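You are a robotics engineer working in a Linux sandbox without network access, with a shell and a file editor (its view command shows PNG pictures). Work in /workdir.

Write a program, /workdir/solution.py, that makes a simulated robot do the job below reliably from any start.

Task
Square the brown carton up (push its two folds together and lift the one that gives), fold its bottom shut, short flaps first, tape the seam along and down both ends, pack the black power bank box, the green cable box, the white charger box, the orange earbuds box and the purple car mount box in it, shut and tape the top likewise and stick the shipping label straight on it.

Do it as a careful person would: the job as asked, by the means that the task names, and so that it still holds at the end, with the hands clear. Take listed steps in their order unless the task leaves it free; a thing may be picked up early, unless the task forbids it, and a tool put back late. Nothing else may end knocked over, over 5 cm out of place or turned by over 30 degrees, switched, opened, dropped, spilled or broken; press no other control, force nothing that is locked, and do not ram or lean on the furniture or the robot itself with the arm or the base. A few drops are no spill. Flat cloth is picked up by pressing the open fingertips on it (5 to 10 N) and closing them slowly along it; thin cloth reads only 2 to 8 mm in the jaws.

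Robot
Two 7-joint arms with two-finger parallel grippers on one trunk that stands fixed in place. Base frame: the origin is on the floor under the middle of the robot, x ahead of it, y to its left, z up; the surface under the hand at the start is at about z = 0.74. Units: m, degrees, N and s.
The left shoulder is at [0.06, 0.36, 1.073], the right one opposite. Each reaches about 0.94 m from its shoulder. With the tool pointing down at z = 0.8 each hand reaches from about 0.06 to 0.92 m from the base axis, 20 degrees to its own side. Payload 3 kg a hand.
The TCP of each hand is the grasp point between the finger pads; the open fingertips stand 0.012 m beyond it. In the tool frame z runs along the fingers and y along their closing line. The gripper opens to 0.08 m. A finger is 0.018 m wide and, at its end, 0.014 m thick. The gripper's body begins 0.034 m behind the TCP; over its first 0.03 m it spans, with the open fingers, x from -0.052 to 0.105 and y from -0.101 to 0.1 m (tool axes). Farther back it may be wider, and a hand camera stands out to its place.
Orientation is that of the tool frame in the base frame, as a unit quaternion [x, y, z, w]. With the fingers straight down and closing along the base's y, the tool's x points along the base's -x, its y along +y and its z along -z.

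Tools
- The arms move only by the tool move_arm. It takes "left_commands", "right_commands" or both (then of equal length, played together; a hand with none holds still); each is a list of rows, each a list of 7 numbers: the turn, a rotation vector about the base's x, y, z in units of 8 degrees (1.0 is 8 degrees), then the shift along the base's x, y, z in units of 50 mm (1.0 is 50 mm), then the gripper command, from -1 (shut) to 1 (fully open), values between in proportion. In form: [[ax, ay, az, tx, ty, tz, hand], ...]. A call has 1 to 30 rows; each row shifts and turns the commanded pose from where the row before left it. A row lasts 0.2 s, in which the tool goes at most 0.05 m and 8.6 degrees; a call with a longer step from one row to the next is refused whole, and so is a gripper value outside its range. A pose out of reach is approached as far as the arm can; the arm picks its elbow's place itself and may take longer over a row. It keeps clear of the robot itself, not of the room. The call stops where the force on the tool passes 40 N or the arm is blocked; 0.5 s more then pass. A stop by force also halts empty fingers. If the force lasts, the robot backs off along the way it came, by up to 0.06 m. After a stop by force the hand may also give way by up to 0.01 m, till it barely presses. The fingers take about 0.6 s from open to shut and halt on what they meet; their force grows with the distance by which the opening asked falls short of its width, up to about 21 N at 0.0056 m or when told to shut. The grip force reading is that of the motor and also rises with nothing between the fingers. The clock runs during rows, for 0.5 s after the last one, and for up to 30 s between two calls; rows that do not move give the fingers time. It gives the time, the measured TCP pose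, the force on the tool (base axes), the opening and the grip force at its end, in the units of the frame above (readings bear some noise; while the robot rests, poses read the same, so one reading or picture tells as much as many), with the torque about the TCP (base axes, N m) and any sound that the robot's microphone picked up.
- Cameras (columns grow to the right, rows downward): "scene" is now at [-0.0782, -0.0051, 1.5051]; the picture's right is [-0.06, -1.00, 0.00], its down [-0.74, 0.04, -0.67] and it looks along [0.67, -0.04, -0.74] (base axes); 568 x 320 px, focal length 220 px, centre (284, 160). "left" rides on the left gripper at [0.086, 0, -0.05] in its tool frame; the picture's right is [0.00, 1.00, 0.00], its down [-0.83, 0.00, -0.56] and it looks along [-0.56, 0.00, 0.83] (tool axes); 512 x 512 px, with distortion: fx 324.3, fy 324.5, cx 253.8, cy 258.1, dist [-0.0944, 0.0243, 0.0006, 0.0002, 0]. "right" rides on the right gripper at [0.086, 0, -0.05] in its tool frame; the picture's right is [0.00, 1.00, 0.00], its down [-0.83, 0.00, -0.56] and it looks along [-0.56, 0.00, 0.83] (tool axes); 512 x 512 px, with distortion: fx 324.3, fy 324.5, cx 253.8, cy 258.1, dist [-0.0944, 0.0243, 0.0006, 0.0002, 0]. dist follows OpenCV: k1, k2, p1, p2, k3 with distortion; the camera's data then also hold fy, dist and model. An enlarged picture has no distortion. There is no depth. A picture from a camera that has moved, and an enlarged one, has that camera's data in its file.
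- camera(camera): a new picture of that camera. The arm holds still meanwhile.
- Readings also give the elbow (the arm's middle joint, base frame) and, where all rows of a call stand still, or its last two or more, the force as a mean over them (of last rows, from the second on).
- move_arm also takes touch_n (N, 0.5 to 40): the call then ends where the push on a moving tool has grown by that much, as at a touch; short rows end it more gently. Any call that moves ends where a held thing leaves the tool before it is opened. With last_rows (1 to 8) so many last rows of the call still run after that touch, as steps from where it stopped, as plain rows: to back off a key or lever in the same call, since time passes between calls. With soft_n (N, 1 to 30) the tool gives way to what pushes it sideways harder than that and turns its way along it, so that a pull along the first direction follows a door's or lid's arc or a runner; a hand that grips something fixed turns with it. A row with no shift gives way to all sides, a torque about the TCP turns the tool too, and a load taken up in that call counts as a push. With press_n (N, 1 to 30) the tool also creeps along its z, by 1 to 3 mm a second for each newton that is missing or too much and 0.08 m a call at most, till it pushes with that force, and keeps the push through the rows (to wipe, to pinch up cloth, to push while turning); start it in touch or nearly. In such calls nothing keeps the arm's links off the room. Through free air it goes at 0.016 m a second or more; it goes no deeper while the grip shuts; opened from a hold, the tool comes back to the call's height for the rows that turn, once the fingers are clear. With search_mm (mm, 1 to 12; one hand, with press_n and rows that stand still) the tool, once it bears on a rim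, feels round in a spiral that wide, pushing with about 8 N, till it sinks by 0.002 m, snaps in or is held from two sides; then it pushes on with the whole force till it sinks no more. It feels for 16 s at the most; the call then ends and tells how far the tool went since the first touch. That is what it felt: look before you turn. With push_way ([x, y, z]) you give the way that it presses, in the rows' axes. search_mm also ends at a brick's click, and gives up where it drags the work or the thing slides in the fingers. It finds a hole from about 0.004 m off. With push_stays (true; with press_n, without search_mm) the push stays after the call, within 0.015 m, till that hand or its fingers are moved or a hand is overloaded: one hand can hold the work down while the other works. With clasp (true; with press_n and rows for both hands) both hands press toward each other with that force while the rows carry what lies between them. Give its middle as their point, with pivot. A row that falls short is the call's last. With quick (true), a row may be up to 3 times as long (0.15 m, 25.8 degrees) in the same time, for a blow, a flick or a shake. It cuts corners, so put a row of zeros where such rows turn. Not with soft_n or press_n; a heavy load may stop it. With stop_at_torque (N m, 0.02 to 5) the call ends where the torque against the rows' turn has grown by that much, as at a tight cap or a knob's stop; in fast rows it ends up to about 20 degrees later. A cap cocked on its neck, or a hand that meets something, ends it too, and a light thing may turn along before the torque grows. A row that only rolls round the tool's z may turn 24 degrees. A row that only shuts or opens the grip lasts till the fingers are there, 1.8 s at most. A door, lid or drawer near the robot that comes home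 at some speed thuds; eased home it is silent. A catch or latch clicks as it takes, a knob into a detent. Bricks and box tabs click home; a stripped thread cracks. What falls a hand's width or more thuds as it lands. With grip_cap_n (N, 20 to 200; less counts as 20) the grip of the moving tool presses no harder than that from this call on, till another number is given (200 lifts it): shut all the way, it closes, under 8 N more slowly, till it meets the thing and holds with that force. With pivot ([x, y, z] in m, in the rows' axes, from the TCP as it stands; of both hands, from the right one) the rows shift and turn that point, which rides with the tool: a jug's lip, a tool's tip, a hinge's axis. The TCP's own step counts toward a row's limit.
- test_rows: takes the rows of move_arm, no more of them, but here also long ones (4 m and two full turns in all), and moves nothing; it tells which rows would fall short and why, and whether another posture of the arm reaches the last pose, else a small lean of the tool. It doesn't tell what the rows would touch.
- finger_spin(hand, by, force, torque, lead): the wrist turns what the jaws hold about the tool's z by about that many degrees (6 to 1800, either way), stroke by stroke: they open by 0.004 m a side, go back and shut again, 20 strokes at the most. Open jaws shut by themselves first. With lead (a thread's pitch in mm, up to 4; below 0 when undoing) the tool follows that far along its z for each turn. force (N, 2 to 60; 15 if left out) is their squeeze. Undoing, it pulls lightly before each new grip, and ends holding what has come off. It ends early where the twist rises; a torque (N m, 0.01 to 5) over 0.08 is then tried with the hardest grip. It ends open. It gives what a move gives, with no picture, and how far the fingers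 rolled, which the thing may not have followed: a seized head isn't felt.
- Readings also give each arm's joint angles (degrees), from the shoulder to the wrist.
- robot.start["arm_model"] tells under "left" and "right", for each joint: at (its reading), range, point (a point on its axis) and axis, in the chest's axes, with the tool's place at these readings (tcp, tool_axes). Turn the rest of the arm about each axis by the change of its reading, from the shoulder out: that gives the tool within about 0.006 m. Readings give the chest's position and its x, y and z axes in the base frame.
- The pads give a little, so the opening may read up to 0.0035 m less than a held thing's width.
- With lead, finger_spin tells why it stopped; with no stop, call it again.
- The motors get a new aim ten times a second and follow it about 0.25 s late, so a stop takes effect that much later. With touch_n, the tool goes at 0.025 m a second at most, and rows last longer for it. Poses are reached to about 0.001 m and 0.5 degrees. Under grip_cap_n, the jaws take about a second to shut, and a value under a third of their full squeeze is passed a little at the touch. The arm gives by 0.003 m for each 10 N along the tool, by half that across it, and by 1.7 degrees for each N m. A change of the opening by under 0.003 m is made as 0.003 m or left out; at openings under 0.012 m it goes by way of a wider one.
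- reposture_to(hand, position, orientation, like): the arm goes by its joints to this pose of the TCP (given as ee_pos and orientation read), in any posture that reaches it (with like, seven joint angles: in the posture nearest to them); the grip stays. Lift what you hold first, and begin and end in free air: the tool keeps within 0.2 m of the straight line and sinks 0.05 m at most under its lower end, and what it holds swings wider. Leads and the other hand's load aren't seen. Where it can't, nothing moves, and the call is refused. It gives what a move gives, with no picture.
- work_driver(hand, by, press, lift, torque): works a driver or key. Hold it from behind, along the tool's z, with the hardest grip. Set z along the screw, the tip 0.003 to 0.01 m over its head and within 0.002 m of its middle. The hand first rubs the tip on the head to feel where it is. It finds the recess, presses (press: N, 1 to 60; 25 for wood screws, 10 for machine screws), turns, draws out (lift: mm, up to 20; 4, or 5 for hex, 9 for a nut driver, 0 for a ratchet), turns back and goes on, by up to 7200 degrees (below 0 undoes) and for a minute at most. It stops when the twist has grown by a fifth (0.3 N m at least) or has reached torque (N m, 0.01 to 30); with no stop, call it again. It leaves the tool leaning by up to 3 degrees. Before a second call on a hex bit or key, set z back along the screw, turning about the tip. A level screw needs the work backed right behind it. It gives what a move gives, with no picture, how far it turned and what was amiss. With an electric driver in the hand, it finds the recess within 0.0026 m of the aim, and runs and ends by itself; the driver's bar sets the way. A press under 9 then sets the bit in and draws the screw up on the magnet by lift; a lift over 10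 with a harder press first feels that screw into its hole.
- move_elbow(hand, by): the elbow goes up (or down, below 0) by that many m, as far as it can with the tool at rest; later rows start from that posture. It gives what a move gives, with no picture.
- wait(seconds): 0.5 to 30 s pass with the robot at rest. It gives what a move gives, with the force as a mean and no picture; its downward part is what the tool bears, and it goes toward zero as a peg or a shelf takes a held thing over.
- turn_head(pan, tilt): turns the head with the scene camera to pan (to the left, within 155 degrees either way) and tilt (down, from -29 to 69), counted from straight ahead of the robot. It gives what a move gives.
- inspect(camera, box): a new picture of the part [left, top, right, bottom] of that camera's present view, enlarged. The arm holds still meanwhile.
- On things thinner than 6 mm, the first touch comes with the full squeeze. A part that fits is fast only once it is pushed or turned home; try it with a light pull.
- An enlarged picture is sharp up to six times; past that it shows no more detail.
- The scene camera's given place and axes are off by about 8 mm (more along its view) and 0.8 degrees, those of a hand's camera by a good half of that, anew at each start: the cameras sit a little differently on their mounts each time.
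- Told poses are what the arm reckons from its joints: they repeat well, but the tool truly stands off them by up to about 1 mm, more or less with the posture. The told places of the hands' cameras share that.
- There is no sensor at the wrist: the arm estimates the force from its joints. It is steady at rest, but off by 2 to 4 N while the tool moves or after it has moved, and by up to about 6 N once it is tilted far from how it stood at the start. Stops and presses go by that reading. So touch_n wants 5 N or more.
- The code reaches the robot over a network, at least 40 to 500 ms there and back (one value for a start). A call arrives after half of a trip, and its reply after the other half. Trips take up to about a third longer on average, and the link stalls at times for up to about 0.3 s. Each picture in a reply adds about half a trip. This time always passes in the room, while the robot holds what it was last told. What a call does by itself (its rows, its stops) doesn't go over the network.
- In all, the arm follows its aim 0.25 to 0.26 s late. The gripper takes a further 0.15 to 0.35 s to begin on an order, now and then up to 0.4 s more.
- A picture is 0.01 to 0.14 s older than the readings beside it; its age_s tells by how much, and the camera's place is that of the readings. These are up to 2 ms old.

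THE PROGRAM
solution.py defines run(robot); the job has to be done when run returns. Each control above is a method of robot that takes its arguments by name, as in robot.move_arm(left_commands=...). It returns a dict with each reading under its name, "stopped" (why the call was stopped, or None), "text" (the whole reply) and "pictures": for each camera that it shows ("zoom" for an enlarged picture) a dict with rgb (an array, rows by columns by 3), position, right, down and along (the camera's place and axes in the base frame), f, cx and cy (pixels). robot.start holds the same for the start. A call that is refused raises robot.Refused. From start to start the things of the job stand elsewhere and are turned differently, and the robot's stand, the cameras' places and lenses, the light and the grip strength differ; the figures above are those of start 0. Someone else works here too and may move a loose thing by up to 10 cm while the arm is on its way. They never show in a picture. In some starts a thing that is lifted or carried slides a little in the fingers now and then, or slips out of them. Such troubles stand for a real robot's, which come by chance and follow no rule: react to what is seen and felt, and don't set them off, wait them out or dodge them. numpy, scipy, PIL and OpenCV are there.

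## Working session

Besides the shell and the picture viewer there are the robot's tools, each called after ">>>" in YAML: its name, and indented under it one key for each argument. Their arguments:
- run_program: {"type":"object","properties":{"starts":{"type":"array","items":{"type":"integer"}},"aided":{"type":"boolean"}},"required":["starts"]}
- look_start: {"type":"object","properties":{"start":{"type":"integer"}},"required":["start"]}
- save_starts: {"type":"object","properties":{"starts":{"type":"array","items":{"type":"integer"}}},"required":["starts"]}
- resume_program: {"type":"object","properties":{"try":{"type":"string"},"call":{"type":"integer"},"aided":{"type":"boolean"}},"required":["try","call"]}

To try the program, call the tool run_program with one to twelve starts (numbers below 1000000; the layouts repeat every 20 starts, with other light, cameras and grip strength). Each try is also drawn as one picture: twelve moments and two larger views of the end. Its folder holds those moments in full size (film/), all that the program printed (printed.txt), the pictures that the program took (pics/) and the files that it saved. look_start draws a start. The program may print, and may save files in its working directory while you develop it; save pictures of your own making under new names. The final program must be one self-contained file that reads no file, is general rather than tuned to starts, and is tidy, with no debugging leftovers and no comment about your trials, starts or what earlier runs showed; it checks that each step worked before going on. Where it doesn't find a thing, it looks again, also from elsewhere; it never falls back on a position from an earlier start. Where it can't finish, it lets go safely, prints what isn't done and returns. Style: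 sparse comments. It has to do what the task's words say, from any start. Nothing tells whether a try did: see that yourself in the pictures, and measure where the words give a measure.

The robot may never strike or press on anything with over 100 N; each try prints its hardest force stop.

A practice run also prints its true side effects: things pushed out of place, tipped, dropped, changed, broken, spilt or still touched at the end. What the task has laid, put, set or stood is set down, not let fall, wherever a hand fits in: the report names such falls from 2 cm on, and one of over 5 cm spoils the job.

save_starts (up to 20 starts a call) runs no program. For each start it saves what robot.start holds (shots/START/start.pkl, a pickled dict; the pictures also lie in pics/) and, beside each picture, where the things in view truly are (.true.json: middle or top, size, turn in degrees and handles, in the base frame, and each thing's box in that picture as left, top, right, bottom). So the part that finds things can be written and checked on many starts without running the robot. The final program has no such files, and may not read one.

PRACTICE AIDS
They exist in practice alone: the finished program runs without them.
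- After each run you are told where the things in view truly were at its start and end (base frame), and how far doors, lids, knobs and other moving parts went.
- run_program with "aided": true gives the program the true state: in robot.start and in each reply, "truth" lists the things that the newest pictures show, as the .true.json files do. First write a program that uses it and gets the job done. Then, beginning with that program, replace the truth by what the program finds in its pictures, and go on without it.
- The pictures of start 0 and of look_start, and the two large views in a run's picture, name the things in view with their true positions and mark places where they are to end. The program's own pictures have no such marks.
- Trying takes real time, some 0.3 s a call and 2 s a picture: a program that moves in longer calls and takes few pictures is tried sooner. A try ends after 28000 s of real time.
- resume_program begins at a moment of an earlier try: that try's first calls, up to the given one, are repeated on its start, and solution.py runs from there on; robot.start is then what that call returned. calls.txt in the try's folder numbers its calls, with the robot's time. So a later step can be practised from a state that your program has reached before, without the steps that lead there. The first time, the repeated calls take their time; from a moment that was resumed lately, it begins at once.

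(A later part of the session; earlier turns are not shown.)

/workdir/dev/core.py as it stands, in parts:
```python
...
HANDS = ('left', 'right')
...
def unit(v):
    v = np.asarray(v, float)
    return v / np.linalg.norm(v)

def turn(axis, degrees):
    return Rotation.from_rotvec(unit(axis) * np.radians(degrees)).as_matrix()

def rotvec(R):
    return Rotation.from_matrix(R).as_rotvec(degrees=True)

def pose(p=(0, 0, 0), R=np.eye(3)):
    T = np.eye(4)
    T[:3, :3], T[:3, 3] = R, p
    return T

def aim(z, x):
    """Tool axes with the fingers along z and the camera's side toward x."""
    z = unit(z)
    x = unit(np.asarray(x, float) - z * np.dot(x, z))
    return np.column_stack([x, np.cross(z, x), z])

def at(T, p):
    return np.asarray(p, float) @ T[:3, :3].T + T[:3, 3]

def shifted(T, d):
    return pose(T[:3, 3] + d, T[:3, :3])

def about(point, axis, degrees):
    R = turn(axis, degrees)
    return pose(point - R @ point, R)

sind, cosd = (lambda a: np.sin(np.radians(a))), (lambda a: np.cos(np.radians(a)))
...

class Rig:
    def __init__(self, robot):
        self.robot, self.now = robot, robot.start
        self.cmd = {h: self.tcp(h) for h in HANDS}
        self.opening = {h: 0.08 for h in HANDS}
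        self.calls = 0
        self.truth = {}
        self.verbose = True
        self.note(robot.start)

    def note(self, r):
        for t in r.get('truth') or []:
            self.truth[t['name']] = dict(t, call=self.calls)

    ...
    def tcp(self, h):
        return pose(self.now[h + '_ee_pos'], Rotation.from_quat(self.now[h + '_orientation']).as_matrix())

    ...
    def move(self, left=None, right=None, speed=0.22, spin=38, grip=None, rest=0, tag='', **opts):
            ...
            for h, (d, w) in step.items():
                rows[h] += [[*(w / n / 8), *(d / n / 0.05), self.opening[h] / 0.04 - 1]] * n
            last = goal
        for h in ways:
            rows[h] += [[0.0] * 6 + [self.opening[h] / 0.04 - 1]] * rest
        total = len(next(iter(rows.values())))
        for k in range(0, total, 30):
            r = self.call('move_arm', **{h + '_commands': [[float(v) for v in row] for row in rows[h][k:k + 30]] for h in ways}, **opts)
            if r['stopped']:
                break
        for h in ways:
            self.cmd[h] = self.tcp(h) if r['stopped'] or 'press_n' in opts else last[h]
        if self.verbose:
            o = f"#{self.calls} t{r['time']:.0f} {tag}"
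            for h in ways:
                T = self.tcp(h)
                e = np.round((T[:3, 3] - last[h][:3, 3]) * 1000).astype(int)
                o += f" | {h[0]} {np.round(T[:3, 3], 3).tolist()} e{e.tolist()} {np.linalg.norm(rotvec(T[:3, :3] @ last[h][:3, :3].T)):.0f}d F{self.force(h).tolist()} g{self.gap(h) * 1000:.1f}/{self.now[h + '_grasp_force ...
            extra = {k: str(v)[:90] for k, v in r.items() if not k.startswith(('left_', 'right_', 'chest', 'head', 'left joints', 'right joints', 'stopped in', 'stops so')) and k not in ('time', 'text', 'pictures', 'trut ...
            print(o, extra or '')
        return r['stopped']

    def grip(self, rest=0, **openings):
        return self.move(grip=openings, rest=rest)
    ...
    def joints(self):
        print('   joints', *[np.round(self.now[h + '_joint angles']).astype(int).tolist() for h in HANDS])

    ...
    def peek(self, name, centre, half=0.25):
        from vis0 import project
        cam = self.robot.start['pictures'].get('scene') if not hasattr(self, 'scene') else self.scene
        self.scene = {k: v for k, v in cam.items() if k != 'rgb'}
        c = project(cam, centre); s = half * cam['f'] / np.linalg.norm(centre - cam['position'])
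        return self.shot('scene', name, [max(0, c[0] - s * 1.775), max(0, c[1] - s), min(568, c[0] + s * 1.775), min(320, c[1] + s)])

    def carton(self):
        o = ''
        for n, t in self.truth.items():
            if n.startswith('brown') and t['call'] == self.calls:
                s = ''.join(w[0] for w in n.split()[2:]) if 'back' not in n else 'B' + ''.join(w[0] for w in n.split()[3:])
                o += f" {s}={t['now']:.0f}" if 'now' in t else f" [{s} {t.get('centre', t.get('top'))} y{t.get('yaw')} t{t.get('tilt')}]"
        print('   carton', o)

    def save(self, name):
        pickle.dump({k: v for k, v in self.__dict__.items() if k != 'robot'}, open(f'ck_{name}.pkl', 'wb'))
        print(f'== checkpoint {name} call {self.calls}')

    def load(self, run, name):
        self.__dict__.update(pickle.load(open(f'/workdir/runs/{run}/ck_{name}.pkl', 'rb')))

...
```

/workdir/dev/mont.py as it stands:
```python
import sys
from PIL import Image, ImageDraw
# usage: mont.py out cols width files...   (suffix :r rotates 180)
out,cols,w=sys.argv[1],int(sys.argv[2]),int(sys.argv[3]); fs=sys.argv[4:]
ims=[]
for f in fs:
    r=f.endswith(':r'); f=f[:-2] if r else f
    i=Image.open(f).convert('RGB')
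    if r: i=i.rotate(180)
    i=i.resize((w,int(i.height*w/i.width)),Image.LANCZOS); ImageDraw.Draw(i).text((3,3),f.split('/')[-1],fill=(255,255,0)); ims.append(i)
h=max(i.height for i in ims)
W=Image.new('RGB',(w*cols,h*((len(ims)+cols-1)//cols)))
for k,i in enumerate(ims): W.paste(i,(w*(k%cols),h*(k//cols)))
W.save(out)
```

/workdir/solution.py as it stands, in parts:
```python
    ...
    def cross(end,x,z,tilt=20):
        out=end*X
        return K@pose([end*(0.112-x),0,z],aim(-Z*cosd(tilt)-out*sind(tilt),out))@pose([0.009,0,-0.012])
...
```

>>> resume_program:
  try: "022_start0"
  call: 30
  aided: true

```text
start 0: the program ran to its end; ended at 87 s after 16 calls; force stops 0; side effects: none; picture: runs/024_start0/film.png
truly, at the start (base frame, m): brown carton middle [0.542, 0.046, 0.742], turned -91.0 degrees; black power bank box middle [0.491, 0.25, 0.762], turned -92.0 degrees; brown carton inside top [0.497, 0.046, 0.818], turned -91.0 degrees; green cable box middle [0.576, 0.361, 0.76], turned -92.0 degrees; white charger box middle [0.609, 0.251, 0.765], turned -90.0 degrees; orange earbuds box middle [0.691, 0.361, 0.763], turned -90.0 degrees; purple car mount box middle [0.706, 0.251, 0.765], turned -88.0 degrees; shipping label middle [0.578, -0.502, 0.815], turned -92.0 degrees; picking mat middle [0.591, 0.306, 0.744], turned -90.0 degrees; brown carton back wall middle [0.538, -0.104, 0.751], turned to 178.0 degrees (shut 90.0, open 0.0); brown carton back bottom flap middle [0.45, -0.103, 0.751], turned to 0.0 degrees (shut 90.0, open 0.0); brown carton back top flap middle [0.627, -0.106, 0.751], turned to 0.0 degrees (shut 90.0, open 0.0); brown carton left bottom flap middle [0.457, 0.082, 0.748], turned to 0.0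 degrees (shut 90.0, open 0.0); brown carton front bottom flap middle [0.453, 0.047, 0.742], turned to 0.0 degrees (shut 90.0, open 0.0); brown carton left wall middle [0.542, 0.081, 0.748], turned to 2.0 degrees (shut 90.0, open 0.0); brown carton front top flap middle [0.63, 0.044, 0.742], turned to 0.0 degrees (shut 90.0, open 0.0)
truly, at the end (base frame, m): brown carton middle [0.485, -0.035, 0.866], turned -177.0 degrees; black power bank box middle [0.491, 0.25, 0.762], turned -92.0 degrees; brown carton inside top [0.49, -0.112, 0.911], turned -177.0 degrees; shipping label middle [0.578, -0.502, 0.815], turned -92.0 degrees; brown carton front bottom flap middle [0.485, -0.031, 0.955], turned to -5.9 degrees (shut 90.0, open 0.0); brown carton back bottom flap middle [0.452, -0.192, 0.955], turned to -11.6 degrees (shut 90.0, open 0.0); brown carton left bottom flap middle [0.581, -0.104, 0.951], turned to -1.2 degrees (shut 90.0, open 0.0); brown carton back wall middle [0.451, -0.185, 0.866], turned to 106.5 degrees (shut 90.0, open 0.0); brown carton right bottom flap middle [0.357, -0.115, 0.951], turned to 0.0 degrees (shut 90.0, open 0.0); brown carton left wall middle [0.58, -0.104, 0.866], turned to 73.5 degrees (shut 90.0, open 0.0); brown carton right wall middle [0.357, -0.116, 0.866], turned to 73.5 degrees (shut 90.0, open 0.0); brown carton front top flap middle [0.485, -0.035, 0.778], turned to -0.5 degrees (shut 90.0, open 0.0); brown carton back top flap middle [0.451, -0.184, 0.778], turned to 0.6 degrees (shut 90.0, open 0.0); red tape gun middle [0.6, -0.319, 0.769], turned 11.0 degrees; brown carton left top flap middle [0.58, -0.104, 0.782], turned to 0.0 degrees (shut 90.0, open 0.0); brown carton right top flap middle [0.357, -0.115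, 0.782], turned to 0.0 degrees (shut 90.0, open 0.0)
truly, parts that move: brown carton back wall turns from 90 (shut) to 0 (open) degrees: 178 at the start, 45 to 178 on the way, 106.5 at the end; brown carton back bottom flap turns from 90 (shut) to 0 (open) degrees: 0 at the start, -29.6 to 0 on the way, -11.6 at the end; brown carton back top flap turns from 90 (shut) to 0 (open) degrees: 0 at the start, -4 to 0.6 on the way, 0.6 at the end; brown carton left bottom flap turns from 90 (shut) to 0 (open) degrees: 0 at the start, -1.2 to 0 on the way, -1.2 at the end; brown carton front bottom flap turns from 90 (shut) to 0 (open) degrees: 0 at the start, -19.3 to 0 on the way, -5.9 at the end; brown carton left wall turns from 90 (shut) to 0 (open) degrees: 2 at the start, 2 to 135 on the way, 73.5 at the end; brown carton front top flap turns from 90 (shut) to 0 (open) degrees: 0 at the start, -4.5 to 0 on the way, -0.5 at the end; brown carton left top flap turns from 90 (shut) to 0 (open) degrees: 0 at the start, 0 to 0 on the way, 0 at the end
#31 t59  | l [0.645, 0.071, 1.052] e[-51, 84, 1] 63d F[2.5, -0.1, 3.0] g20.0/0 | r [0.475, -0.089, 1.052] e[87, -76, 1] 59d F[0.3, -0.2, -0.3] g20.0/0 {'left hand out of reach, approached as far as the arm can': 'row 15 (row 15: joint 7 at its end (1 is at the shoulder); short by 0.007 m and 4.0 degree'}
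   joints [89, 46, -86, 111, 89, 76, 119] [-13, -11, 34, 135, 50, 61, 25]
#32 t63  | l [0.572, 0.073, 0.972] e[-48, 86, 4] 63d F[7.2, -1.2, 11.6] g22.5/11 | r [0.552, -0.089, 0.969] e[87, -76, 2] 59d F[-3.3, 1.5, 6.3] g21.0/2 
   carton  [ [0.479, 0.044, 0.866] y-174.0 t90] Bw=45 Bbf=-30 Btf=-4 lbf=0 fbf=-19 lw=135 ftf=-4 ltf=0 rw=135 rbf=0 rtf=0
#34 t65  | l [0.645, 0.071, 1.05] e[-52, 84, -1] 63d F[2.0, -0.8, -1.3] g14.7/9 | r [0.476, -0.089, 1.05] e[88, -76, -1] 59d F[-0.3, 0.4, -1.1] g20.3/2 {'stopped': 'stopped in row 4 (right hand): the held thing left the tool; the commanded pose is now the'}
#35 t68  | r [0.487, -0.314, 1.051] e[0, -1, 0] 0d F[0.5, -0.6, -0.5] g19.5/0 
   carton  [ [0.485, -0.035, 0.866] y-177.0 t90] [i [0.49, -0.112, 0.911] y-177.0 tNone] Bw=106 Bbf=-12 Btf=1 lbf=-1 fbf=-6 lw=74 ltf=0 rw=74 rbf=0
== checkpoint half call 36
#37 t69  | l [0.644, 0.069, 1.051] e[15, 54, 26] 129d F[0.8, 0.1, 3.5] g0.0/17 {'left hand out of reach, approached as far as the arm can': 'row 1 (row 1: joint 7 at its end (1 is at the shoulder); short by 0.003 m and 7.0 degrees)'}
#38 t75  | l [0.63, 0.07, 0.946] e[16, 55, 26] 129d F[2.9, -2.1, 1.6] g0.0/16 
   carton  [ [0.485, -0.035, 0.866] y-177.0 t90] [i [0.49, -0.112, 0.911] y-177.0 tNone] Bw=106 Bbf=-12 lbf=-1 fbf=-6 lw=74 ftf=-0 ltf=0 rw=74 rbf=0
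#40 t77  | l [0.629, 0.069, 1.051] e[15, 54, 26] 129d F[3.3, 1.1, 2.6] g0.0/16 
   carton  [ [0.485, -0.035, 0.866] y-177.0 t90] [i [0.49, -0.112, 0.911] y-177.0 tNone] Bw=106 Bbf=-12 Btf=1 lbf=-1 fbf=-6 lw=74 ltf=0 rw=74 rbf=0
#42 t79  | l [0.47, 0.069, 1.051] e[15, 54, 26] 129d F[2.4, -2.5, 3.9] g0.0/16 
#43 t85  | l [0.485, 0.069, 0.946] e[15, 54, 26] 129d F[1.4, -0.8, 2.3] g0.0/16 
   carton  [ [0.485, -0.035, 0.866] y-177.0 t90] [i [0.49, -0.112, 0.911] y-177.0 tNone] Bw=106 Bbf=-12 lbf=-1 fbf=-6 lw=74 ftf=-0 ltf=0 rw=74 rbf=0 rtf=0
#45 t86  | l [0.485, 0.07, 1.052] e[15, 55, 27] 129d F[1.1, -2.2, 0.9] g0.0/17 
   carton  [ [0.485, -0.035, 0.866] y-177.0 t90] [i [0.49, -0.112, 0.911] y-177.0 tNone] Bw=106 Bbf=-12 Btf=1 lbf=-1 fbf=-6 lw=74 ftf=-0 rw=74 rbf=0
== checkpoint shorts call 46
```

```bash
cd /workdir; python dev/mont.py tmp/m.png 3 500 runs/024_start0/{a,b,c1,d1,c-1,d-1}.png; head -12 runs/024_start0/printed.txt | cut -c1-220
```

```text
#31 t59  | l [0.645, 0.071, 1.052] e[-51, 84, 1] 63d F[2.5, -0.1, 3.0] g20.0/0 | r [0.475, -0.089, 1.052] e[87, -76, 1] 59d F[0.3, -0.2, -0.3] g20.0/0 {'left hand out of reach, approached as far as the arm can': 'row 15 
   joints [89, 46, -86, 111, 89, 76, 119] [-13, -11, 34, 135, 50, 61, 25]
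#32 t63  | l [0.572, 0.073, 0.972] e[-48, 86, 4] 63d F[7.2, -1.2, 11.6] g22.5/11 | r [0.552, -0.089, 0.969] e[87, -76, 2] 59d F[-3.3, 1.5, 6.3] g21.0/2 
   carton  [ [0.479, 0.044, 0.866] y-174.0 t90] Bw=45 Bbf=-30 Btf=-4 lbf=0 fbf=-19 lw=135 ftf=-4 ltf=0 rw=135 rbf=0 rtf=0
#34 t65  | l [0.645, 0.071, 1.05] e[-52, 84, -1] 63d F[2.0, -0.8, -1.3] g14.7/9 | r [0.476, -0.089, 1.05] e[88, -76, -1] 59d F[-0.3, 0.4, -1.1] g20.3/2 {'stopped': 'stopped in row 4 (right hand): the held thing left the 
#35 t68  | r [0.487, -0.314, 1.051] e[0, -1, 0] 0d F[0.5, -0.6, -0.5] g19.5/0 
   carton  [ [0.485, -0.035, 0.866] y-177.0 t90] [i [0.49, -0.112, 0.911] y-177.0 tNone] Bw=106 Bbf=-12 Btf=1 lbf=-1 fbf=-6 lw=74 ltf=0 rw=74 rbf=0
== checkpoint half call 36
#37 t69  | l [0.644, 0.069, 1.051] e[15, 54, 26] 129d F[0.8, 0.1, 3.5] g0.0/17 {'left hand out of reach, approached as far as the arm can': 'row 1 (row 1: joint 7 at its end (1 is at the shoulder); short by 0.003 m and 7
#38 t75  | l [0.63, 0.07, 0.946] e[16, 55, 26] 129d F[2.9, -2.1, 1.6] g0.0/16 
   carton  [ [0.485, -0.035, 0.866] y-177.0 t90] [i [0.49, -0.112, 0.911] y-177.0 tNone] Bw=106 Bbf=-12 lbf=-1 fbf=-6 lw=74 ftf=-0 ltf=0 rw=74 rbf=0
#40 t77  | l [0.629, 0.069, 1.051] e[15, 54, 26] 129d F[3.3, 1.1, 2.6] g0.0/16 
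```

View /workdir/tmp/m.png

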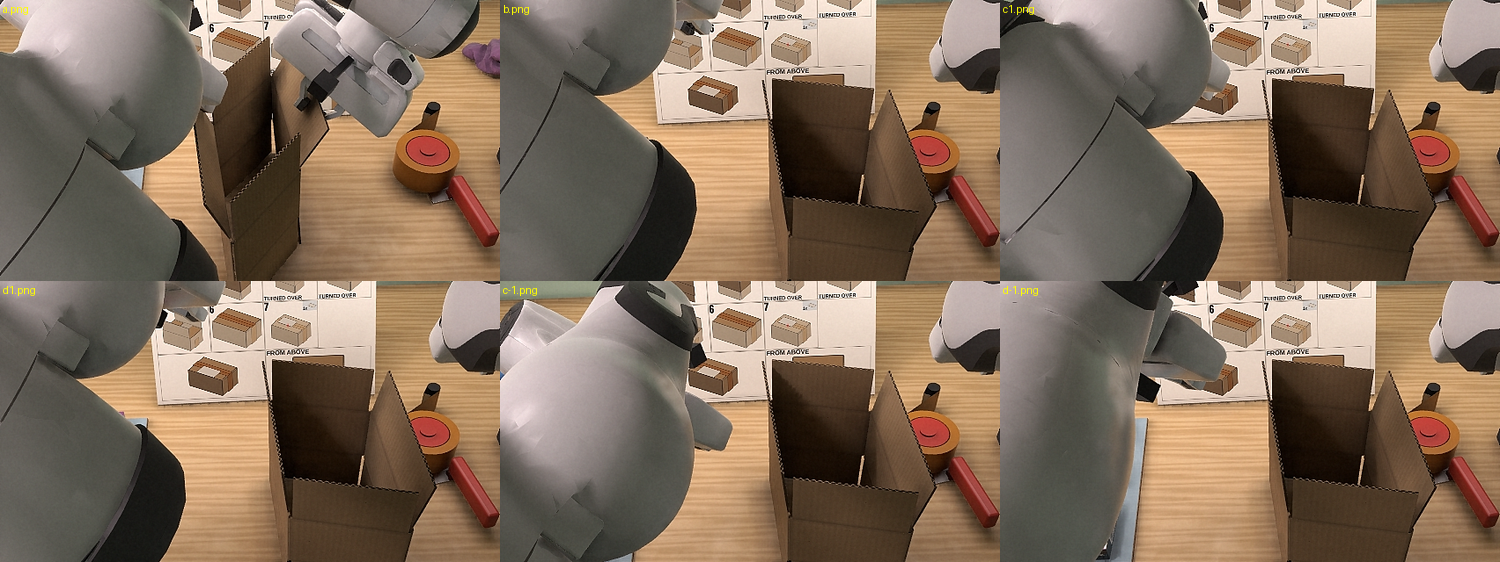

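```bash
cd /workdir; python - <<'E'
import pickle,numpy as np
s=pickle.load(open('shots/0/start.pkl','rb'))
m=s['arm_model']
for k,v in m.items(): print(k, v if k!='left' else '...')
print([ (k,v) for k,v in s.items() if k not in('arm_model','pictures','text','truth') and not k.startswith(('left','right'))])
for i in (1,5,13):
    s=pickle.load(open(f'shots/{i}/start.pkl','rb')); print(s['chest position'],s['left_ee_pos'],s['right_ee_pos'],s['left_orientation'],s['right_orientation'],s['head pan, tilt'],s['arm_model']['right']['joints'][0])
E
```

```text
left ...
right {'at': [22.65, -3.44, 6.84, 120.45, 0.46, 62.95, 29.28], 'range': [[-164.0, 164.0], [-99.0, 99.0], [-164.0, 164.0], [6.0, 174.0], [-164.0, 164.0], [-33.0, 179.0], [-209.0, 119.0]], 'point': [[0.06, -0.36, 0.0], [0.06, -0.36, 0.0], [0.0425, -0.3673, 0.3154], [0.1142, -0.3268, 0.3203], [0.445, -0.1407, 0.2193], [0.445, -0.1407, 0.2193], [0.5217, -0.0976, 0.1123]], 'axis': [[0.0, 0.0, 1.0], [-0.3851, 0.9229, 0.0], [-0.0554, -0.0231, 0.9982], [-0.492, 0.8706, -0.0071], [0.777, 0.4354, -0.4546], [-0.4888, 0.8724, -0.0001], [0.0001, 0.0, -1.0]], 'slides': [False, False, False, False, False, False, False], 'tcp': [0.5218, -0.0976, 0.0123], 'tool_axes': [[-1.0, 0.0003, -0.0001], [0.0003, 1.0, 0.0], [0.0001, 0.0, -1.0]]}
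[('stopped', None), ('time', 0.0), ('chest position', [0.0001, -0.0, 1.0731]), ('chest axes', [[1.0, 0.0, 0.0], [0.0, 1.0, 0.0], [0.0, 0.0, 1.0]]), ('head pan, tilt', [-3.4, 47.9])]Traceback (most recent call last):
  File "<stdin>", line 7, in <module>
KeyError: 'joints'
```

```bash
cd /workdir; python - <<'E'
s=open('dev/core.py').read()
s=s.replace("class Rig:",'''class Stuck(Exception):
    pass

class Arm:
    REST = np.array([0, 15, 15, 120, 20, 65, -45.])
    WEIGHT = np.array([1, 0.3, 1.5, 0.2, 0.35, 0.5, 0.1])

    def __init__(self, model, chest):
        self.zero, self.range = np.array(model['at']), np.array(model['range'])
        self.points = at(chest, model['point'])
        self.axes = [chest[:3, :3] @ unit(a) for a in model['axis']]
        self.tool = chest @ pose(model['tcp'], Rotation.from_matrix(np.array(model['tool_axes']).T).as_matrix())

    def chain(self, q):
        T, points, axes = np.eye(4), [], []
        for p, a, d in zip(self.points, self.axes, q - self.zero):
            points.append(at(T, p))
            axes.append(T[:3, :3] @ a)
            T = T @ about(p, a, d)
        return T @ self.tool, np.array(points), np.array(axes)

    def solve(self, goal, seed, steps=60):
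        q = np.array(seed, float)
        for _ in range(steps):
            T, points, axes = self.chain(q)
            miss = np.r_[goal[:3, 3] - T[:3, 3], 0.2 * np.radians(rotvec(goal[:3, :3] @ T[:3, :3].T))]
            J = np.vstack([np.cross(axes, T[:3, 3] - points).T, 0.2 * axes.T])
            free = np.linalg.svd(J)[2][-1]
            step = J.T @ np.linalg.solve(J @ J.T + 2e-4 * np.eye(6), miss)
            step += 0.5 * free * (free @ (self.WEIGHT * np.radians(self.REST - q)))
            q = np.clip(q + np.degrees(step) * min(1, 0.4 / np.abs(step).max()), self.range[:, 0] + 3, self.range[:, 1] - 3)
            if np.abs(step).max() < 2e-3:
                break
        return q, np.linalg.norm(miss)

    def posture(self, goal):
        tries = [self.solve(goal, [0, 20, 20, 120, bend, 65, roll]) for bend in (10, 70) for roll in (-150, -45, 60)]
        return min(tries, key=lambda t: 1e7 * max(t[1] - 0.002, 0) + self.WEIGHT @ (t[0] - self.REST) ** 2)

class Rig:''')
s=s.replace("""        self.verbose = True
""","""        self.verbose = True
        self.model()
""")
s=s.replace("""    def note(self, r):""","""    def model(self):
        s = self.robot.start
        if 'arm_model' not in s:
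            s = pickle.load(open('/workdir/shots/0/start.pkl', 'rb'))
        chest = pose(s['chest position'], np.array(s['chest axes']).T)
        self.arms = {h: Arm(s['arm_model'][h], chest) for h in HANDS}

    def swing(self, h, goal, over=None):
        \"\"\"Poses up to a height, across while the wrist turns as its joints would, and down to the goal.\"\"\"
        arm, begin = self.arms[h], self.cmd[h]
        q0 = np.array(self.now[h + '_joint angles'])
        q1, miss = arm.posture(goal)
        if miss > 0.01:
            raise Stuck(f'a pose is out of the {h} arm\\'s reach')
        a, b = begin[:3, 3].copy(), goal[:3, 3].copy()
        a[2], b[2] = max(a[2], over or 0), max(b[2], over or 0)
        way = [pose(a + t * (b - a), arm.chain(q0 + t * (q1 - q0))[0][:3, :3]) for t in np.arange(1, 6) / 6]
        return [pose(a, begin[:3, :3])] + way + [pose(b, goal[:3, :3]), goal]

    def go(self, left=None, right=None, over=None, **opts):
        return self.move(*[None if T is None else self.swing(h, T, over) for h, T in zip(HANDS, (left, right))], **opts)

    def note(self, r):""")
s=s.replace("""            if r['stopped']:
                break
""","""            short = [k for k in r if 'out of reach' in k]
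            if r['stopped'] or short:
                break
""")
s=s.replace("self.tcp(h) if r['stopped'] or 'press_n' in opts","self.tcp(h) if r['stopped'] or short or 'press_n' in opts")
s=s.replace("""        return r['stopped']

    def grip""","""        if short:
            self.joints()
            raise Stuck(r[short[0]])
        if r['stopped'] and 'touch_n' not in opts and self.strict:
            self.joints()
            raise Stuck(r['stopped'])
        return r['stopped']

    strict = True

    def grip""")
s=s.replace("if k != 'robot'}, open","if k not in ('robot', 'arms')}, open")
open('dev/core.py','w').write(s)
E
cat > tmp/a.py <<'E'
import sys,time; sys.path.insert(0,'/workdir/dev')
from core import *
s=pickle.load(open('/workdir/shots/0/start.pkl','rb'))
chest=pose(s['chest position'],np.array(s['chest axes']).T)
A={h:Arm(s['arm_model'][h],chest) for h in HANDS}
print(np.round(A['left'].chain(np.array([-20,42,32,117,85,69,26.]))[0],3))
def t(h,p,R,n=''):
    t0=time.time(); q,m=A[h].posture(pose(p,R)); print(n,h,p,np.round(q).astype(int).tolist(),round(m,4),round(time.time()-t0,2), np.round(A[h].chain(q)[1][3],2))
t('left',[0.591,0.078,0.887],aim(-Y,Z),'clasp')
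for x in (0.57,0.68,0.78):
  t('left',[x,0,0.98],aim(-Z*cosd(20)-X*sind(20),X),'far')
for x in (0.28,0.4,0.5):
  t('right',[x,0,0.98],aim(-Z*cosd(20)+X*sind(20),-X),'near')
for n in (30,0,-30,-60):
  for x in (0.3,0.45,0.7):
    G=pose([x,0,0.92],np.column_stack([-Z,X,-Y])@turn(Z,-n))@pose([-0.1415,0.0505,0])@pose([-0.04,-0.0168,0.006],turn(Y,-21.5)@aim(-Z,-X))
    t('right',np.round(G[:3,3],2),G[:3,:3],f'gun{n} {np.round(G[:3,2],2)}')
E
python tmp/a.py
```

```text
[[ 0.005 -1.    -0.004  0.59 ]
 [-0.005  0.004 -1.     0.072]
 [ 1.     0.005 -0.005  0.89 ]
 [ 0.     0.     0.     1.   ]]
clasp left [0.591, 0.078, 0.887] [-8, 39, 18, 117, 91, 77, 25] 0.0 0.04 [0.32 0.37 1.27]
far left [0.57, 0, 0.98] [14, 30, 22, 90, 1, 78, -145] 0.0 0.04 [0.27 0.28 1.31]
far left [0.68, 0, 0.98] [19, 54, 17, 48, -4, 96, -148] 0.0001 0.04 [0.34 0.24 1.19]
far left [0.78, 0, 0.98] [20, 64, 13, 32, -3, 99, -152] 0.0664 0.09 [0.35 0.23 1.14]
near right [0.28, 0, 0.98] [26, -22, 38, 156, -9, 33, 70] 0.0 0.03 [-0.01 -0.34  1.39]
near right [0.4, 0, 0.98] [19, -7, 30, 144, -23, 30, 68] 0.0 0.03 [ 0.08 -0.31  1.4 ]
near right [0.5, 0, 0.98] [17, 5, 24, 131, -29, 32, 64] 0.0 0.03 [ 0.15 -0.3   1.38]
gun30 [-0.18  0.93 -0.32] right [ 0.42 -0.01  1.06] [7, -8, 19, 143, 88, 69, 79] 0.0 0.04 [ 0.09 -0.33  1.4 ]
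gun30 [-0.18  0.93 -0.32] right [ 0.57 -0.01  1.06] [2, 14, 18, 116, 77, 69, 85] 0.0 0.04 [ 0.21 -0.33  1.36]
gun30 [-0.18  0.93 -0.32] right [ 0.82 -0.01  1.06] [7, 75, 24, 21, 49, 84, 116] 0.0071 0.09 [ 0.38 -0.29  1.08]
gun0 [ 0.    0.93 -0.37] right [ 0.33 -0.01  1.1 ] [17, -34, 22, 159, 101, 57, 60] 0.0 0.04 [-0.06 -0.36  1.38]
gun0 [ 0.    0.93 -0.37] right [ 0.48 -0.01  1.1 ] [7, -9, 19, 137, 90, 59, 57] 0.0 0.04 [ 0.09 -0.33  1.4 ]
gun0 [ 0.    0.93 -0.37] right [ 0.73 -0.01  1.1 ] [1, 32, 19, 87, 68, 61, 71] 0.0 0.04 [ 0.29 -0.33  1.3 ]
gun-30 [ 0.18  0.93 -0.32] right [ 0.24 -0.01  1.09] [33, -52, 32, 171, 127, 38, 33] 0.0013 0.04 [-0.14 -0.44  1.32]
gun-30 [ 0.18  0.93 -0.32] right [ 0.39 -0.01  1.09] [14, -26, 23, 154, 113, 49, 21] 0.0 0.03 [-0.01 -0.35  1.39]
gun-30 [ 0.18  0.93 -0.32] right [ 0.64 -0.01  1.09] [4, 13, 19, 114, 91, 50, 26] 0.0 0.02 [ 0.21 -0.32  1.36]
gun-60 [ 0.32  0.93 -0.18] right [ 0.16 -0.01  1.04] [47, -56, 46, 171, 161, 29, -24] 0.0865 0.09 [-0.14 -0.49  1.3 ]
gun-60 [ 0.32  0.93 -0.18] right [ 0.31 -0.01  1.04] [25, -32, 27, 168, 146, 49, -28] 0.0 0.03 [-0.05 -0.37  1.38]
gun-60 [ 0.32  0.93 -0.18] right [ 0.56 -0.01  1.04] [6, 6, 20, 132, 119, 52, -26] 0.0 0.03 [ 0.17 -0.32  1.38]
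```

```bash
cd /workdir
cat > solution.py <<'E'
import sys; sys.path.insert(0,'/workdir/dev')
from core import *
def run(robot):
    b=Rig(robot); b.load('022_start0','stood')
    c=np.array([0.54,0,0.92])
    K=pose([0.542,-0.013,0.913])
    def cross(end,x,z,tilt):
        out=end*X
        return K@pose([end*(0.112-x),0,z],aim(-Z*cosd(tilt)-out*sind(tilt),out))@pose([0.009,0,-0.012])
    def pair(x,z): return cross(1,x,z,8),cross(-1,x,z,28)
    l,r=pair(-0.03,0.11)
    b.go(l,r,over=1.04,grip=dict(left=0.02,right=0.02)); b.joints()
    W=[pair(-0.025,0.062)]+[pair(0.066*sind(a)-0.002,0.066*cosd(a)+0.002) for a in (0,15,30,40,48)]
    b.move([w[0] for w in W],[w[1] for w in W],speed=0.08,rest=5); b.peek('a',c,0.2); b.carton()
    b.move(l,r,speed=0.15); b.move(None,shifted(r,[0.05,-0.3,0])); b.peek('b',c,0.2); b.carton()
    b.save('half')
    def tip(side,end,x,z):
        return K@pose([end*(0.112-x),side*0.028,z+0.012],aim(-Z,side*Y))
    for end in (1,-1):
        b.go(tip(1,end,0.02,0.10),grip=dict(left=0))
        b.move([tip(1,end,0.02,0.06),tip(1,end,0.04,0.02)],speed=0.08)
        b.move([tip(1,end,0.04,-0.02)],speed=0.06,rest=5,touch_n=10); b.peek(f'c{end}',c,0.2); b.carton()
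        b.move(tip(1,end,0.04,0.10)); b.peek(f'd{end}',c,0.2); b.carton()
    b.save('shorts')
E
```

```text
(no output)
```

>>> resume_program:
  try: "022_start0"
  call: 30
  aided: true

```text
start 0: the program ran to its end; ended at 89 s after 19 calls; force stops 0; side effects: none; picture: runs/025_start0/film.png
truly, at the start (base frame, m): brown carton middle [0.542, 0.046, 0.742], turned -91.0 degrees; black power bank box middle [0.491, 0.25, 0.762], turned -92.0 degrees; brown carton inside top [0.497, 0.046, 0.818], turned -91.0 degrees; green cable box middle [0.576, 0.361, 0.76], turned -92.0 degrees; white charger box middle [0.609, 0.251, 0.765], turned -90.0 degrees; orange earbuds box middle [0.691, 0.361, 0.763], turned -90.0 degrees; purple car mount box middle [0.706, 0.251, 0.765], turned -88.0 degrees; shipping label middle [0.578, -0.502, 0.815], turned -92.0 degrees; picking mat middle [0.591, 0.306, 0.744], turned -90.0 degrees; brown carton back wall middle [0.538, -0.104, 0.751], turned to 178.0 degrees (shut 90.0, open 0.0); brown carton back bottom flap middle [0.45, -0.103, 0.751], turned to 0.0 degrees (shut 90.0, open 0.0); brown carton back top flap middle [0.627, -0.106, 0.751], turned to 0.0 degrees (shut 90.0, open 0.0); brown carton left bottom flap middle [0.457, 0.082, 0.748], turned to 0.0 degrees (shut 90.0, open 0.0); brown carton front bottom flap middle [0.453, 0.047, 0.742], turned to 0.0 degrees (shut 90.0, open 0.0); brown carton left wall middle [0.542, 0.081, 0.748], turned to 2.0 degrees (shut 90.0, open 0.0); brown carton front top flap middle [0.63, 0.044, 0.742], turned to 0.0 degrees (shut 90.0, open 0.0)
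truly, at the end (base frame, m): brown carton middle [0.559, 0.064, 0.866], turned -179.0 degrees; black power bank box middle [0.491, 0.25, 0.762], turned -92.0 degrees; brown carton inside top [0.56, -0.013, 0.911], turned -179.0 degrees; green cable box middle [0.576, 0.361, 0.76], turned -92.0 degrees; white charger box middle [0.609, 0.251, 0.765], turned -90.0 degrees; orange earbuds box middle [0.691, 0.361, 0.763], turned -90.0 degrees; purple car mount box middle [0.706, 0.251, 0.765], turned -88.0 degrees; shipping label middle [0.578, -0.502, 0.815], turned -92.0 degrees; brown carton right bottom flap middle [0.478, -0.014, 0.935], turned to 54.4 degrees (shut 90.0, open 0.0); brown carton front bottom flap middle [0.559, 0.064, 0.955], turned to 0.0 degrees (shut 90.0, open 0.0); brown carton back bottom flap middle [0.558, -0.09, 0.955], turned to 0.0 degrees (shut 90.0, open 0.0); brown carton right wall middle [0.447, -0.014, 0.866], turned to 88.7 degrees (shut 90.0, open 0.0); brown carton left bottom flap middle [0.64, -0.011, 0.936], turned to 53.3 degrees (shut 90.0, open 0.0); brown carton back wall middle [0.558, -0.09, 0.866], turned to 91.3 degrees (shut 90.0, open 0.0); brown carton right top flap middle [0.447, -0.014, 0.782], turned to 0.1 degrees (shut 90.0, open 0.0); brown carton left wall middle [0.671, -0.012, 0.866], turned to 88.7 degrees (shut 90.0, open 0.0)
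truly, parts that move: brown carton back wall turns from 90 (shut) to 0 (open) degrees: 178 at the start, 89.6 to 178 on the way, 91.3 at the end; brown carton back bottom flap turns from 90 (shut) to 0 (open) degrees: 0 at the start, 0 to 0 on the way, 0 at the end; brown carton back top flap turns from 90 (shut) to 0 (open) degrees: 0 at the start, 0 to 0 on the way, -0 at the end; brown carton left bottom flap turns from 90 (shut) to 0 (open) degrees: 0 at the start, 0 to 102.4 on the way, 53.3 at the end; brown carton front bottom flap turns from 90 (shut) to 0 (open) degrees: 0 at the start, 0 to 0 on the way, 0 at the end; brown carton left wall turns from 90 (shut) to 0 (open) degrees: 2 at the start, 2 to 90.4 on the way, 88.7 at the end; brown carton front top flap turns from 90 (shut) to 0 (open) degrees: 0 at the start, -0.6 to 0.4 on the way, -0.4 at the end; brown carton left top flap turns from 90 (shut) to 0 (open) degrees: 0 at the start, 0 to 0 on the way, -0 at the end
#32 t62  | l [0.695, -0.011, 1.034] e[0, 2, 1] 0d F[1.9, -2.2, 1.0] g20.0/0 | r [0.386, -0.012, 1.029] e[-1, 1, 0] 0d F[-1.6, 0.0, -0.1] g20.0/0 
   joints [9, 50, 39, 55, -24, 89, -140] [-4, -27, 56, 149, 2, 29, 51]
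#33 t67  | l [0.618, -0.01, 0.971] e[0, 3, 1] 0d F[4.6, -2.5, 2.9] g20.0/0 | r [0.462, -0.01, 0.968] e[-1, 3, 2] 0d F[-6.4, -1.0, 5.9] g20.0/0 
   carton  [ [0.542, 0.064, 0.866] y180.0 t90] [i [0.542, -0.012, 0.911] y180.0 tNone] Bw=90 Bbf=0 lbf=46 fbf=0 lw=90 rw=90 rbf=45 rtf=0
#35 t68  | l [0.695, -0.011, 1.034] e[0, 2, 0] 1d F[0.2, -0.2, 2.2] g20.0/0 | r [0.386, -0.012, 1.03] e[-1, 1, 0] 0d F[-0.3, 1.7, -0.8] g20.0/0 
#36 t71  | r [0.435, -0.312, 1.029] e[-2, 1, -1] 0d F[-0.9, -0.6, -1.5] g20.0/0 
   carton  [ [0.542, 0.063, 0.866] y-180.0 t90] [i [0.542, -0.013, 0.911] y-180.0 tNone] Bw=90 Bbf=0 lbf=22 fbf=0 lw=90 ltf=0 rbf=21
== checkpoint half call 37
#38 t75  | l [0.634, 0.017, 1.026] e[0, 2, 1] 0d F[0.7, -0.1, 0.7] g0.0/17 
#39 t77  | l [0.614, 0.017, 0.947] e[0, 2, 2] 0d F[-0.1, -1.5, 5.1] g0.0/16 
#40 t80  | l [0.614, 0.017, 0.921] e[0, 2, 16] 1d F[0.5, -0.3, 5.3] g0.0/16 {'stopped': 'stopped in row 4 (left hand): the force on the tool changed by as much as was asked; the c'}
   carton  [ [0.564, 0.062, 0.882] y-179.0 t90] [i [0.572, -0.015, 0.926] y-179.0 tNone] Bw=91 Bbf=0 lbf=102 fbf=0 lw=89 ftf=-1 ltf=0 rbf=21
#42 t81  | l [0.614, 0.016, 1.024] e[0, 1, -1] 1d F[3.4, -0.4, 1.2] g0.0/16 
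   carton  [ [0.568, 0.062, 0.866] y-180.0 t90] [i [0.568, -0.015, 0.911] y-180.0 tNone] Bw=91 Bbf=0 lbf=53 fbf=0 lw=89 ltf=-0 rw=89 rbf=21
#44 t84  | l [0.45, 0.016, 1.023] e[0, 1, -2] 0d F[1.7, -0.7, 2.4] g0.0/16 
#45 t86  | l [0.472, 0.015, 0.947] e[2, 0, 2] 0d F[1.9, -1.6, 9.7] g0.0/16 
#46 t88  | l [0.473, 0.014, 0.927] e[3, -1, 22] 0d F[1.6, -1.2, 5.6] g0.0/16 {'stopped': 'stopped in row 4 (left hand): the force on the tool changed by as much as was asked; the c'}
   carton  [ [0.562, 0.062, 0.87] y-180.0 t90] [i [0.561, -0.015, 0.914] y-180.0 tNone] Bw=91 Bbf=0 lbf=53 fbf=0 ftf=-0 rw=89 rbf=93 rtf=0
#48 t89  | l [0.468, 0.017, 1.022] e[-2, 2, -3] 0d F[0.8, -0.6, 0.4] g0.0/17 
   carton  [ [0.559, 0.064, 0.866] y-179.0 t90] [i [0.56, -0.013, 0.911] y-179.0 tNone] Bw=91 Bbf=0 lbf=53 fbf=0 lw=89 rw=89 rbf=54 rtf=0
== checkpoint shorts call 49
```

```bash
cd /workdir; python dev/mont.py tmp/m.png 3 500 runs/025_start0/{a,b,c1,d1,c-1,d-1}.png; head -8 runs/025_start0/printed.txt | cut -c1-220
```

```text
#32 t62  | l [0.695, -0.011, 1.034] e[0, 2, 1] 0d F[1.9, -2.2, 1.0] g20.0/0 | r [0.386, -0.012, 1.029] e[-1, 1, 0] 0d F[-1.6, 0.0, -0.1] g20.0/0 
   joints [9, 50, 39, 55, -24, 89, -140] [-4, -27, 56, 149, 2, 29, 51]
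#33 t67  | l [0.618, -0.01, 0.971] e[0, 3, 1] 0d F[4.6, -2.5, 2.9] g20.0/0 | r [0.462, -0.01, 0.968] e[-1, 3, 2] 0d F[-6.4, -1.0, 5.9] g20.0/0 
   carton  [ [0.542, 0.064, 0.866] y180.0 t90] [i [0.542, -0.012, 0.911] y180.0 tNone] Bw=90 Bbf=0 lbf=46 fbf=0 lw=90 rw=90 rbf=45 rtf=0
#35 t68  | l [0.695, -0.011, 1.034] e[0, 2, 0] 1d F[0.2, -0.2, 2.2] g20.0/0 | r [0.386, -0.012, 1.03] e[-1, 1, 0] 0d F[-0.3, 1.7, -0.8] g20.0/0 
#36 t71  | r [0.435, -0.312, 1.029] e[-2, 1, -1] 0d F[-0.9, -0.6, -1.5] g20.0/0 
   carton  [ [0.542, 0.063, 0.866] y-180.0 t90] [i [0.542, -0.013, 0.911] y-180.0 tNone] Bw=90 Bbf=0 lbf=22 fbf=0 lw=90 ltf=0 rbf=21
== checkpoint half call 37
```

View /workdir/tmp/m.png

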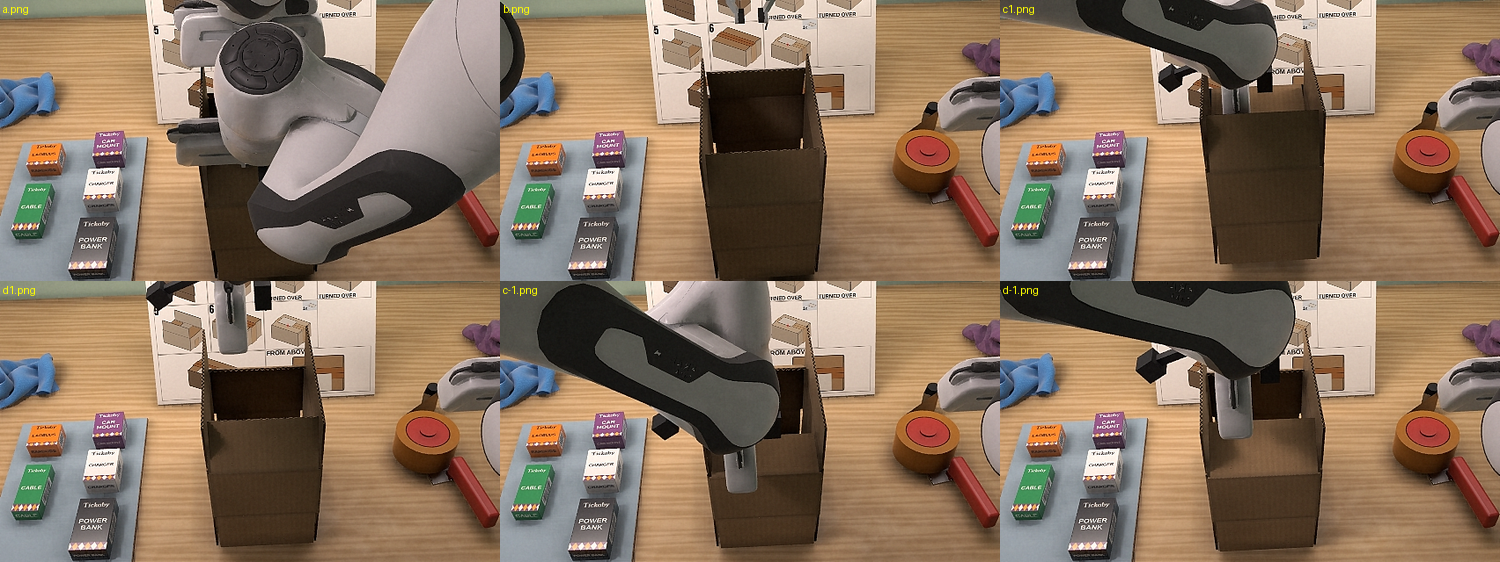

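```bash
cd /workdir; cat > solution.py <<'E'
import sys; sys.path.insert(0,'/workdir/dev')
from core import *
def run(robot):
    b=Rig(robot); b.load('025_start0','shorts'); b.strict=False
    c=np.array([0.54,0,0.92])
    K=pose([0.559,-0.013,0.917],turn(Z,1))
    def side(s,y,z,tilt=50):
        out=s*Y
        return K@pose([0,s*(0.077-y),z],aim(-Z*cosd(tilt)-out*sind(tilt),out))@pose([0.009,0,-0.012])
    def pair(y,z): return side(1,y,z),side(-1,y,z)
    b.go(*pair(-0.03,0.062),over=1.04,grip=dict(left=0.06,right=0.06),rest=3); b.joints()
    for a in (0,10,20,30,45):
        s=b.move(*pair(0.062*sind(a)-0.002,0.062*cosd(a)+0.002*sind(a)),speed=0.03,rest=4,tag=str(a)); b.peek(f'a{a}',c,0.2); b.carton()
        if s: break
E
```

```text
(no output)
```

>>> resume_program:
  try: "025_start0"
  call: 49
  aided: true

```text
start 0: the program ran to its end; ended at 104 s after 9 calls; force stops 1, the hardest at 50 N; side effects: order carton back bottom is still touched; order carton front bottom is still touched; picture: runs/026_start0/film.png
truly, at the start (base frame, m): brown carton middle [0.542, 0.046, 0.742], turned -91.0 degrees; black power bank box middle [0.491, 0.25, 0.762], turned -92.0 degrees; brown carton inside top [0.497, 0.046, 0.818], turned -91.0 degrees; green cable box middle [0.576, 0.361, 0.76], turned -92.0 degrees; white charger box middle [0.609, 0.251, 0.765], turned -90.0 degrees; orange earbuds box middle [0.691, 0.361, 0.763], turned -90.0 degrees; purple car mount box middle [0.706, 0.251, 0.765], turned -88.0 degrees; shipping label middle [0.578, -0.502, 0.815], turned -92.0 degrees; picking mat middle [0.591, 0.306, 0.744], turned -90.0 degrees; brown carton back wall middle [0.538, -0.104, 0.751], turned to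 178.0 degrees (shut 90.0, open 0.0); brown carton back bottom flap middle [0.45, -0.103, 0.751], turned to 0.0 degrees (shut 90.0, open 0.0); brown carton back top flap middle [0.627, -0.106, 0.751], turned to 0.0 degrees (shut 90.0, open 0.0); brown carton left bottom flap middle [0.457, 0.082, 0.748], turned to 0.0 degrees (shut 90.0, open 0.0); brown carton front bottom flap middle [0.453, 0.047, 0.742], turned to 0.0 degrees (shut 90.0, open 0.0); brown carton left wall middle [0.542, 0.081, 0.748], turned to 2.0 degrees (shut 90.0, open 0.0); brown carton front top flap middle [0.63, 0.044, 0.742], turned to 0.0 degrees (shut 90.0, open 0.0)
truly, at the end (base frame, m): brown carton middle [0.559, 0.065, 0.866], turned -179.0 degrees; black power bank box middle [0.491, 0.25, 0.762], turned -92.0 degrees; brown carton inside top [0.56, -0.012, 0.911], turned -179.0 degrees; green cable box middle [0.576, 0.361, 0.76], turned -92.0 degrees; white charger box middle [0.609, 0.251, 0.765], turned -90.0 degrees; orange earbuds box middle [0.691, 0.361, 0.763], turned -90.0 degrees; purple car mount box middle [0.706, 0.251, 0.765], turned -88.0 degrees; shipping label middle [0.578, -0.502, 0.815], turned -92.0 degrees; brown carton front bottom flap middle [0.559, 0.062, 0.955], turned to 4.3 degrees (shut 90.0, open 0.0); brown carton back bottom flap middle [0.561, -0.086, 0.955], turned to 4.4 degrees (shut 90.0, open 0.0); brown carton back wall middle [0.561, -0.089, 0.867], turned to 90.1 degrees (shut 90.0, open 0.0); brown carton left bottom flap middle [0.641, -0.011, 0.936], turned to 53.4 degrees (shut 90.0, open 0.0); brown carton right bottom flap middle [0.479, -0.013, 0.936], turned to 54.4 degrees (shut 90.0, open 0.0); brown carton left wall middle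 [0.672, -0.01, 0.867], turned to 89.9 degrees (shut 90.0, open 0.0); brown carton right wall middle [0.448, -0.014, 0.867], turned to 89.9 degrees (shut 90.0, open 0.0); brown carton front top flap middle [0.559, 0.065, 0.778], turned to 0.3 degrees (shut 90.0, open 0.0)
truly, parts that move: brown carton back wall turns from 90 (shut) to 0 (open) degrees: 178 at the start, 89.6 to 178 on the way, 90.1 at the end; brown carton back bottom flap turns from 90 (shut) to 0 (open) degrees: 0 at the start, 0 to 4.5 on the way, 4.4 at the end; brown carton back top flap turns from 90 (shut) to 0 (open) degrees: 0 at the start, 0 to 1.2 on the way, 1 at the end; brown carton left bottom flap turns from 90 (shut) to 0 (open) degrees: 0 at the start, 0 to 102.4 on the way, 53.4 at the end; brown carton front bottom flap turns from 90 (shut) to 0 (open) degrees: 0 at the start, 0 to 4.5 on the way, 4.3 at the end; brown carton left wall turns from 90 (shut) to 0 (open) degrees: 2 at the start, 2 to 90.4 on the way, 89.9 at the end; brown carton front top flap turns from 90 (shut) to 0 (open) degrees: 0 at the start, -0.6 to 0.4 on the way, 0.3 at the end; brown carton left top flap turns from 90 (shut) to 0 (open) degrees: 0 at the start, 0 to 0 on the way, -0 at the end
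#50 t95  | l [0.554, 0.11, 0.977] e[-2, 1, -3] 0d F[2.1, -0.4, 2.0] g60.0/0 | r [0.56, -0.134, 0.98] e[-1, 1, 0] 0d F[-0.4, -0.1, 0.1] g60.0/0 
   joints [-6, 7, 23, 131, 68, 49, -123] [39, 8, -27, 130, 69, 57, -126]
#51 t97 0 | l [0.555, 0.082, 0.977] e[-3, 1, -3] 0d F[2.4, -0.2, 2.6] g60.0/0 | r [0.56, -0.106, 0.98] e[-1, 1, 0] 0d F[-0.5, -0.8, -0.1] g60.0/0 
   carton  [ [0.559, 0.064, 0.866] y-179.0 t90] [i [0.56, -0.012, 0.911] y-179.0 tNone] Bw=91 Bbf=0 lbf=53 fbf=0 lw=89 ftf=0 rw=89 rbf=54
#53 t100 10 | l [0.556, 0.077, 0.977] e[-1, 7, -2] 0d F[2.0, 10.3, 2.9] g60.0/0 | r [0.56, -0.101, 0.98] e[0, -5, 1] 0d F[-0.5, -11.2, 0.7] g60.0/0 
   carton  [ [0.559, 0.065, 0.866] y-179.0 t90] [i [0.56, -0.012, 0.911] y-179.0 tNone] Bw=90 Bbf=4 lbf=53 fbf=4 lw=90 ftf=0 rw=90 rbf=54
#55 t102 20 | l [0.56, 0.077, 0.976] e[2, 17, -1] 0d F[1.5, 29.4, 3.4] g60.0/0 | r [0.563, -0.1, 0.978] e[3, -15, 2] 1d F[0.5, -31.9, 2.6] g60.0/0 
   carton  [ [0.559, 0.065, 0.866] y-179.0 t90] [i [0.56, -0.012, 0.911] y-179.0 tNone] Bw=90 Bbf=4 lbf=53 fbf=4 lw=90 ftf=0 rw=90 rbf=54
#57 t103 30 | l [0.562, 0.078, 0.974] e[4, 28, 2] 1d F[1.7, 1.8, 0.6] g60.0/0 | r [0.565, -0.101, 0.977] e[5, -25, 5] 1d F[1.2, -4.3, 0.2] g60.0/0 {'stopped': 'stopped in row 3 (left hand): the force on the tool passed its limit at 50 N (the readings'}
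   carton  [ [0.559, 0.065, 0.866] y-179.0 t90] [i [0.56, -0.012, 0.911] y-179.0 tNone] Bw=90 Bbf=4 lbf=53 fbf=4 lw=90 ftf=0 rw=90 rbf=54
```

```bash
cd /workdir; python dev/mont.py tmp/m.png 3 500 runs/026_start0/a*.png
```

```text
(no output)
```

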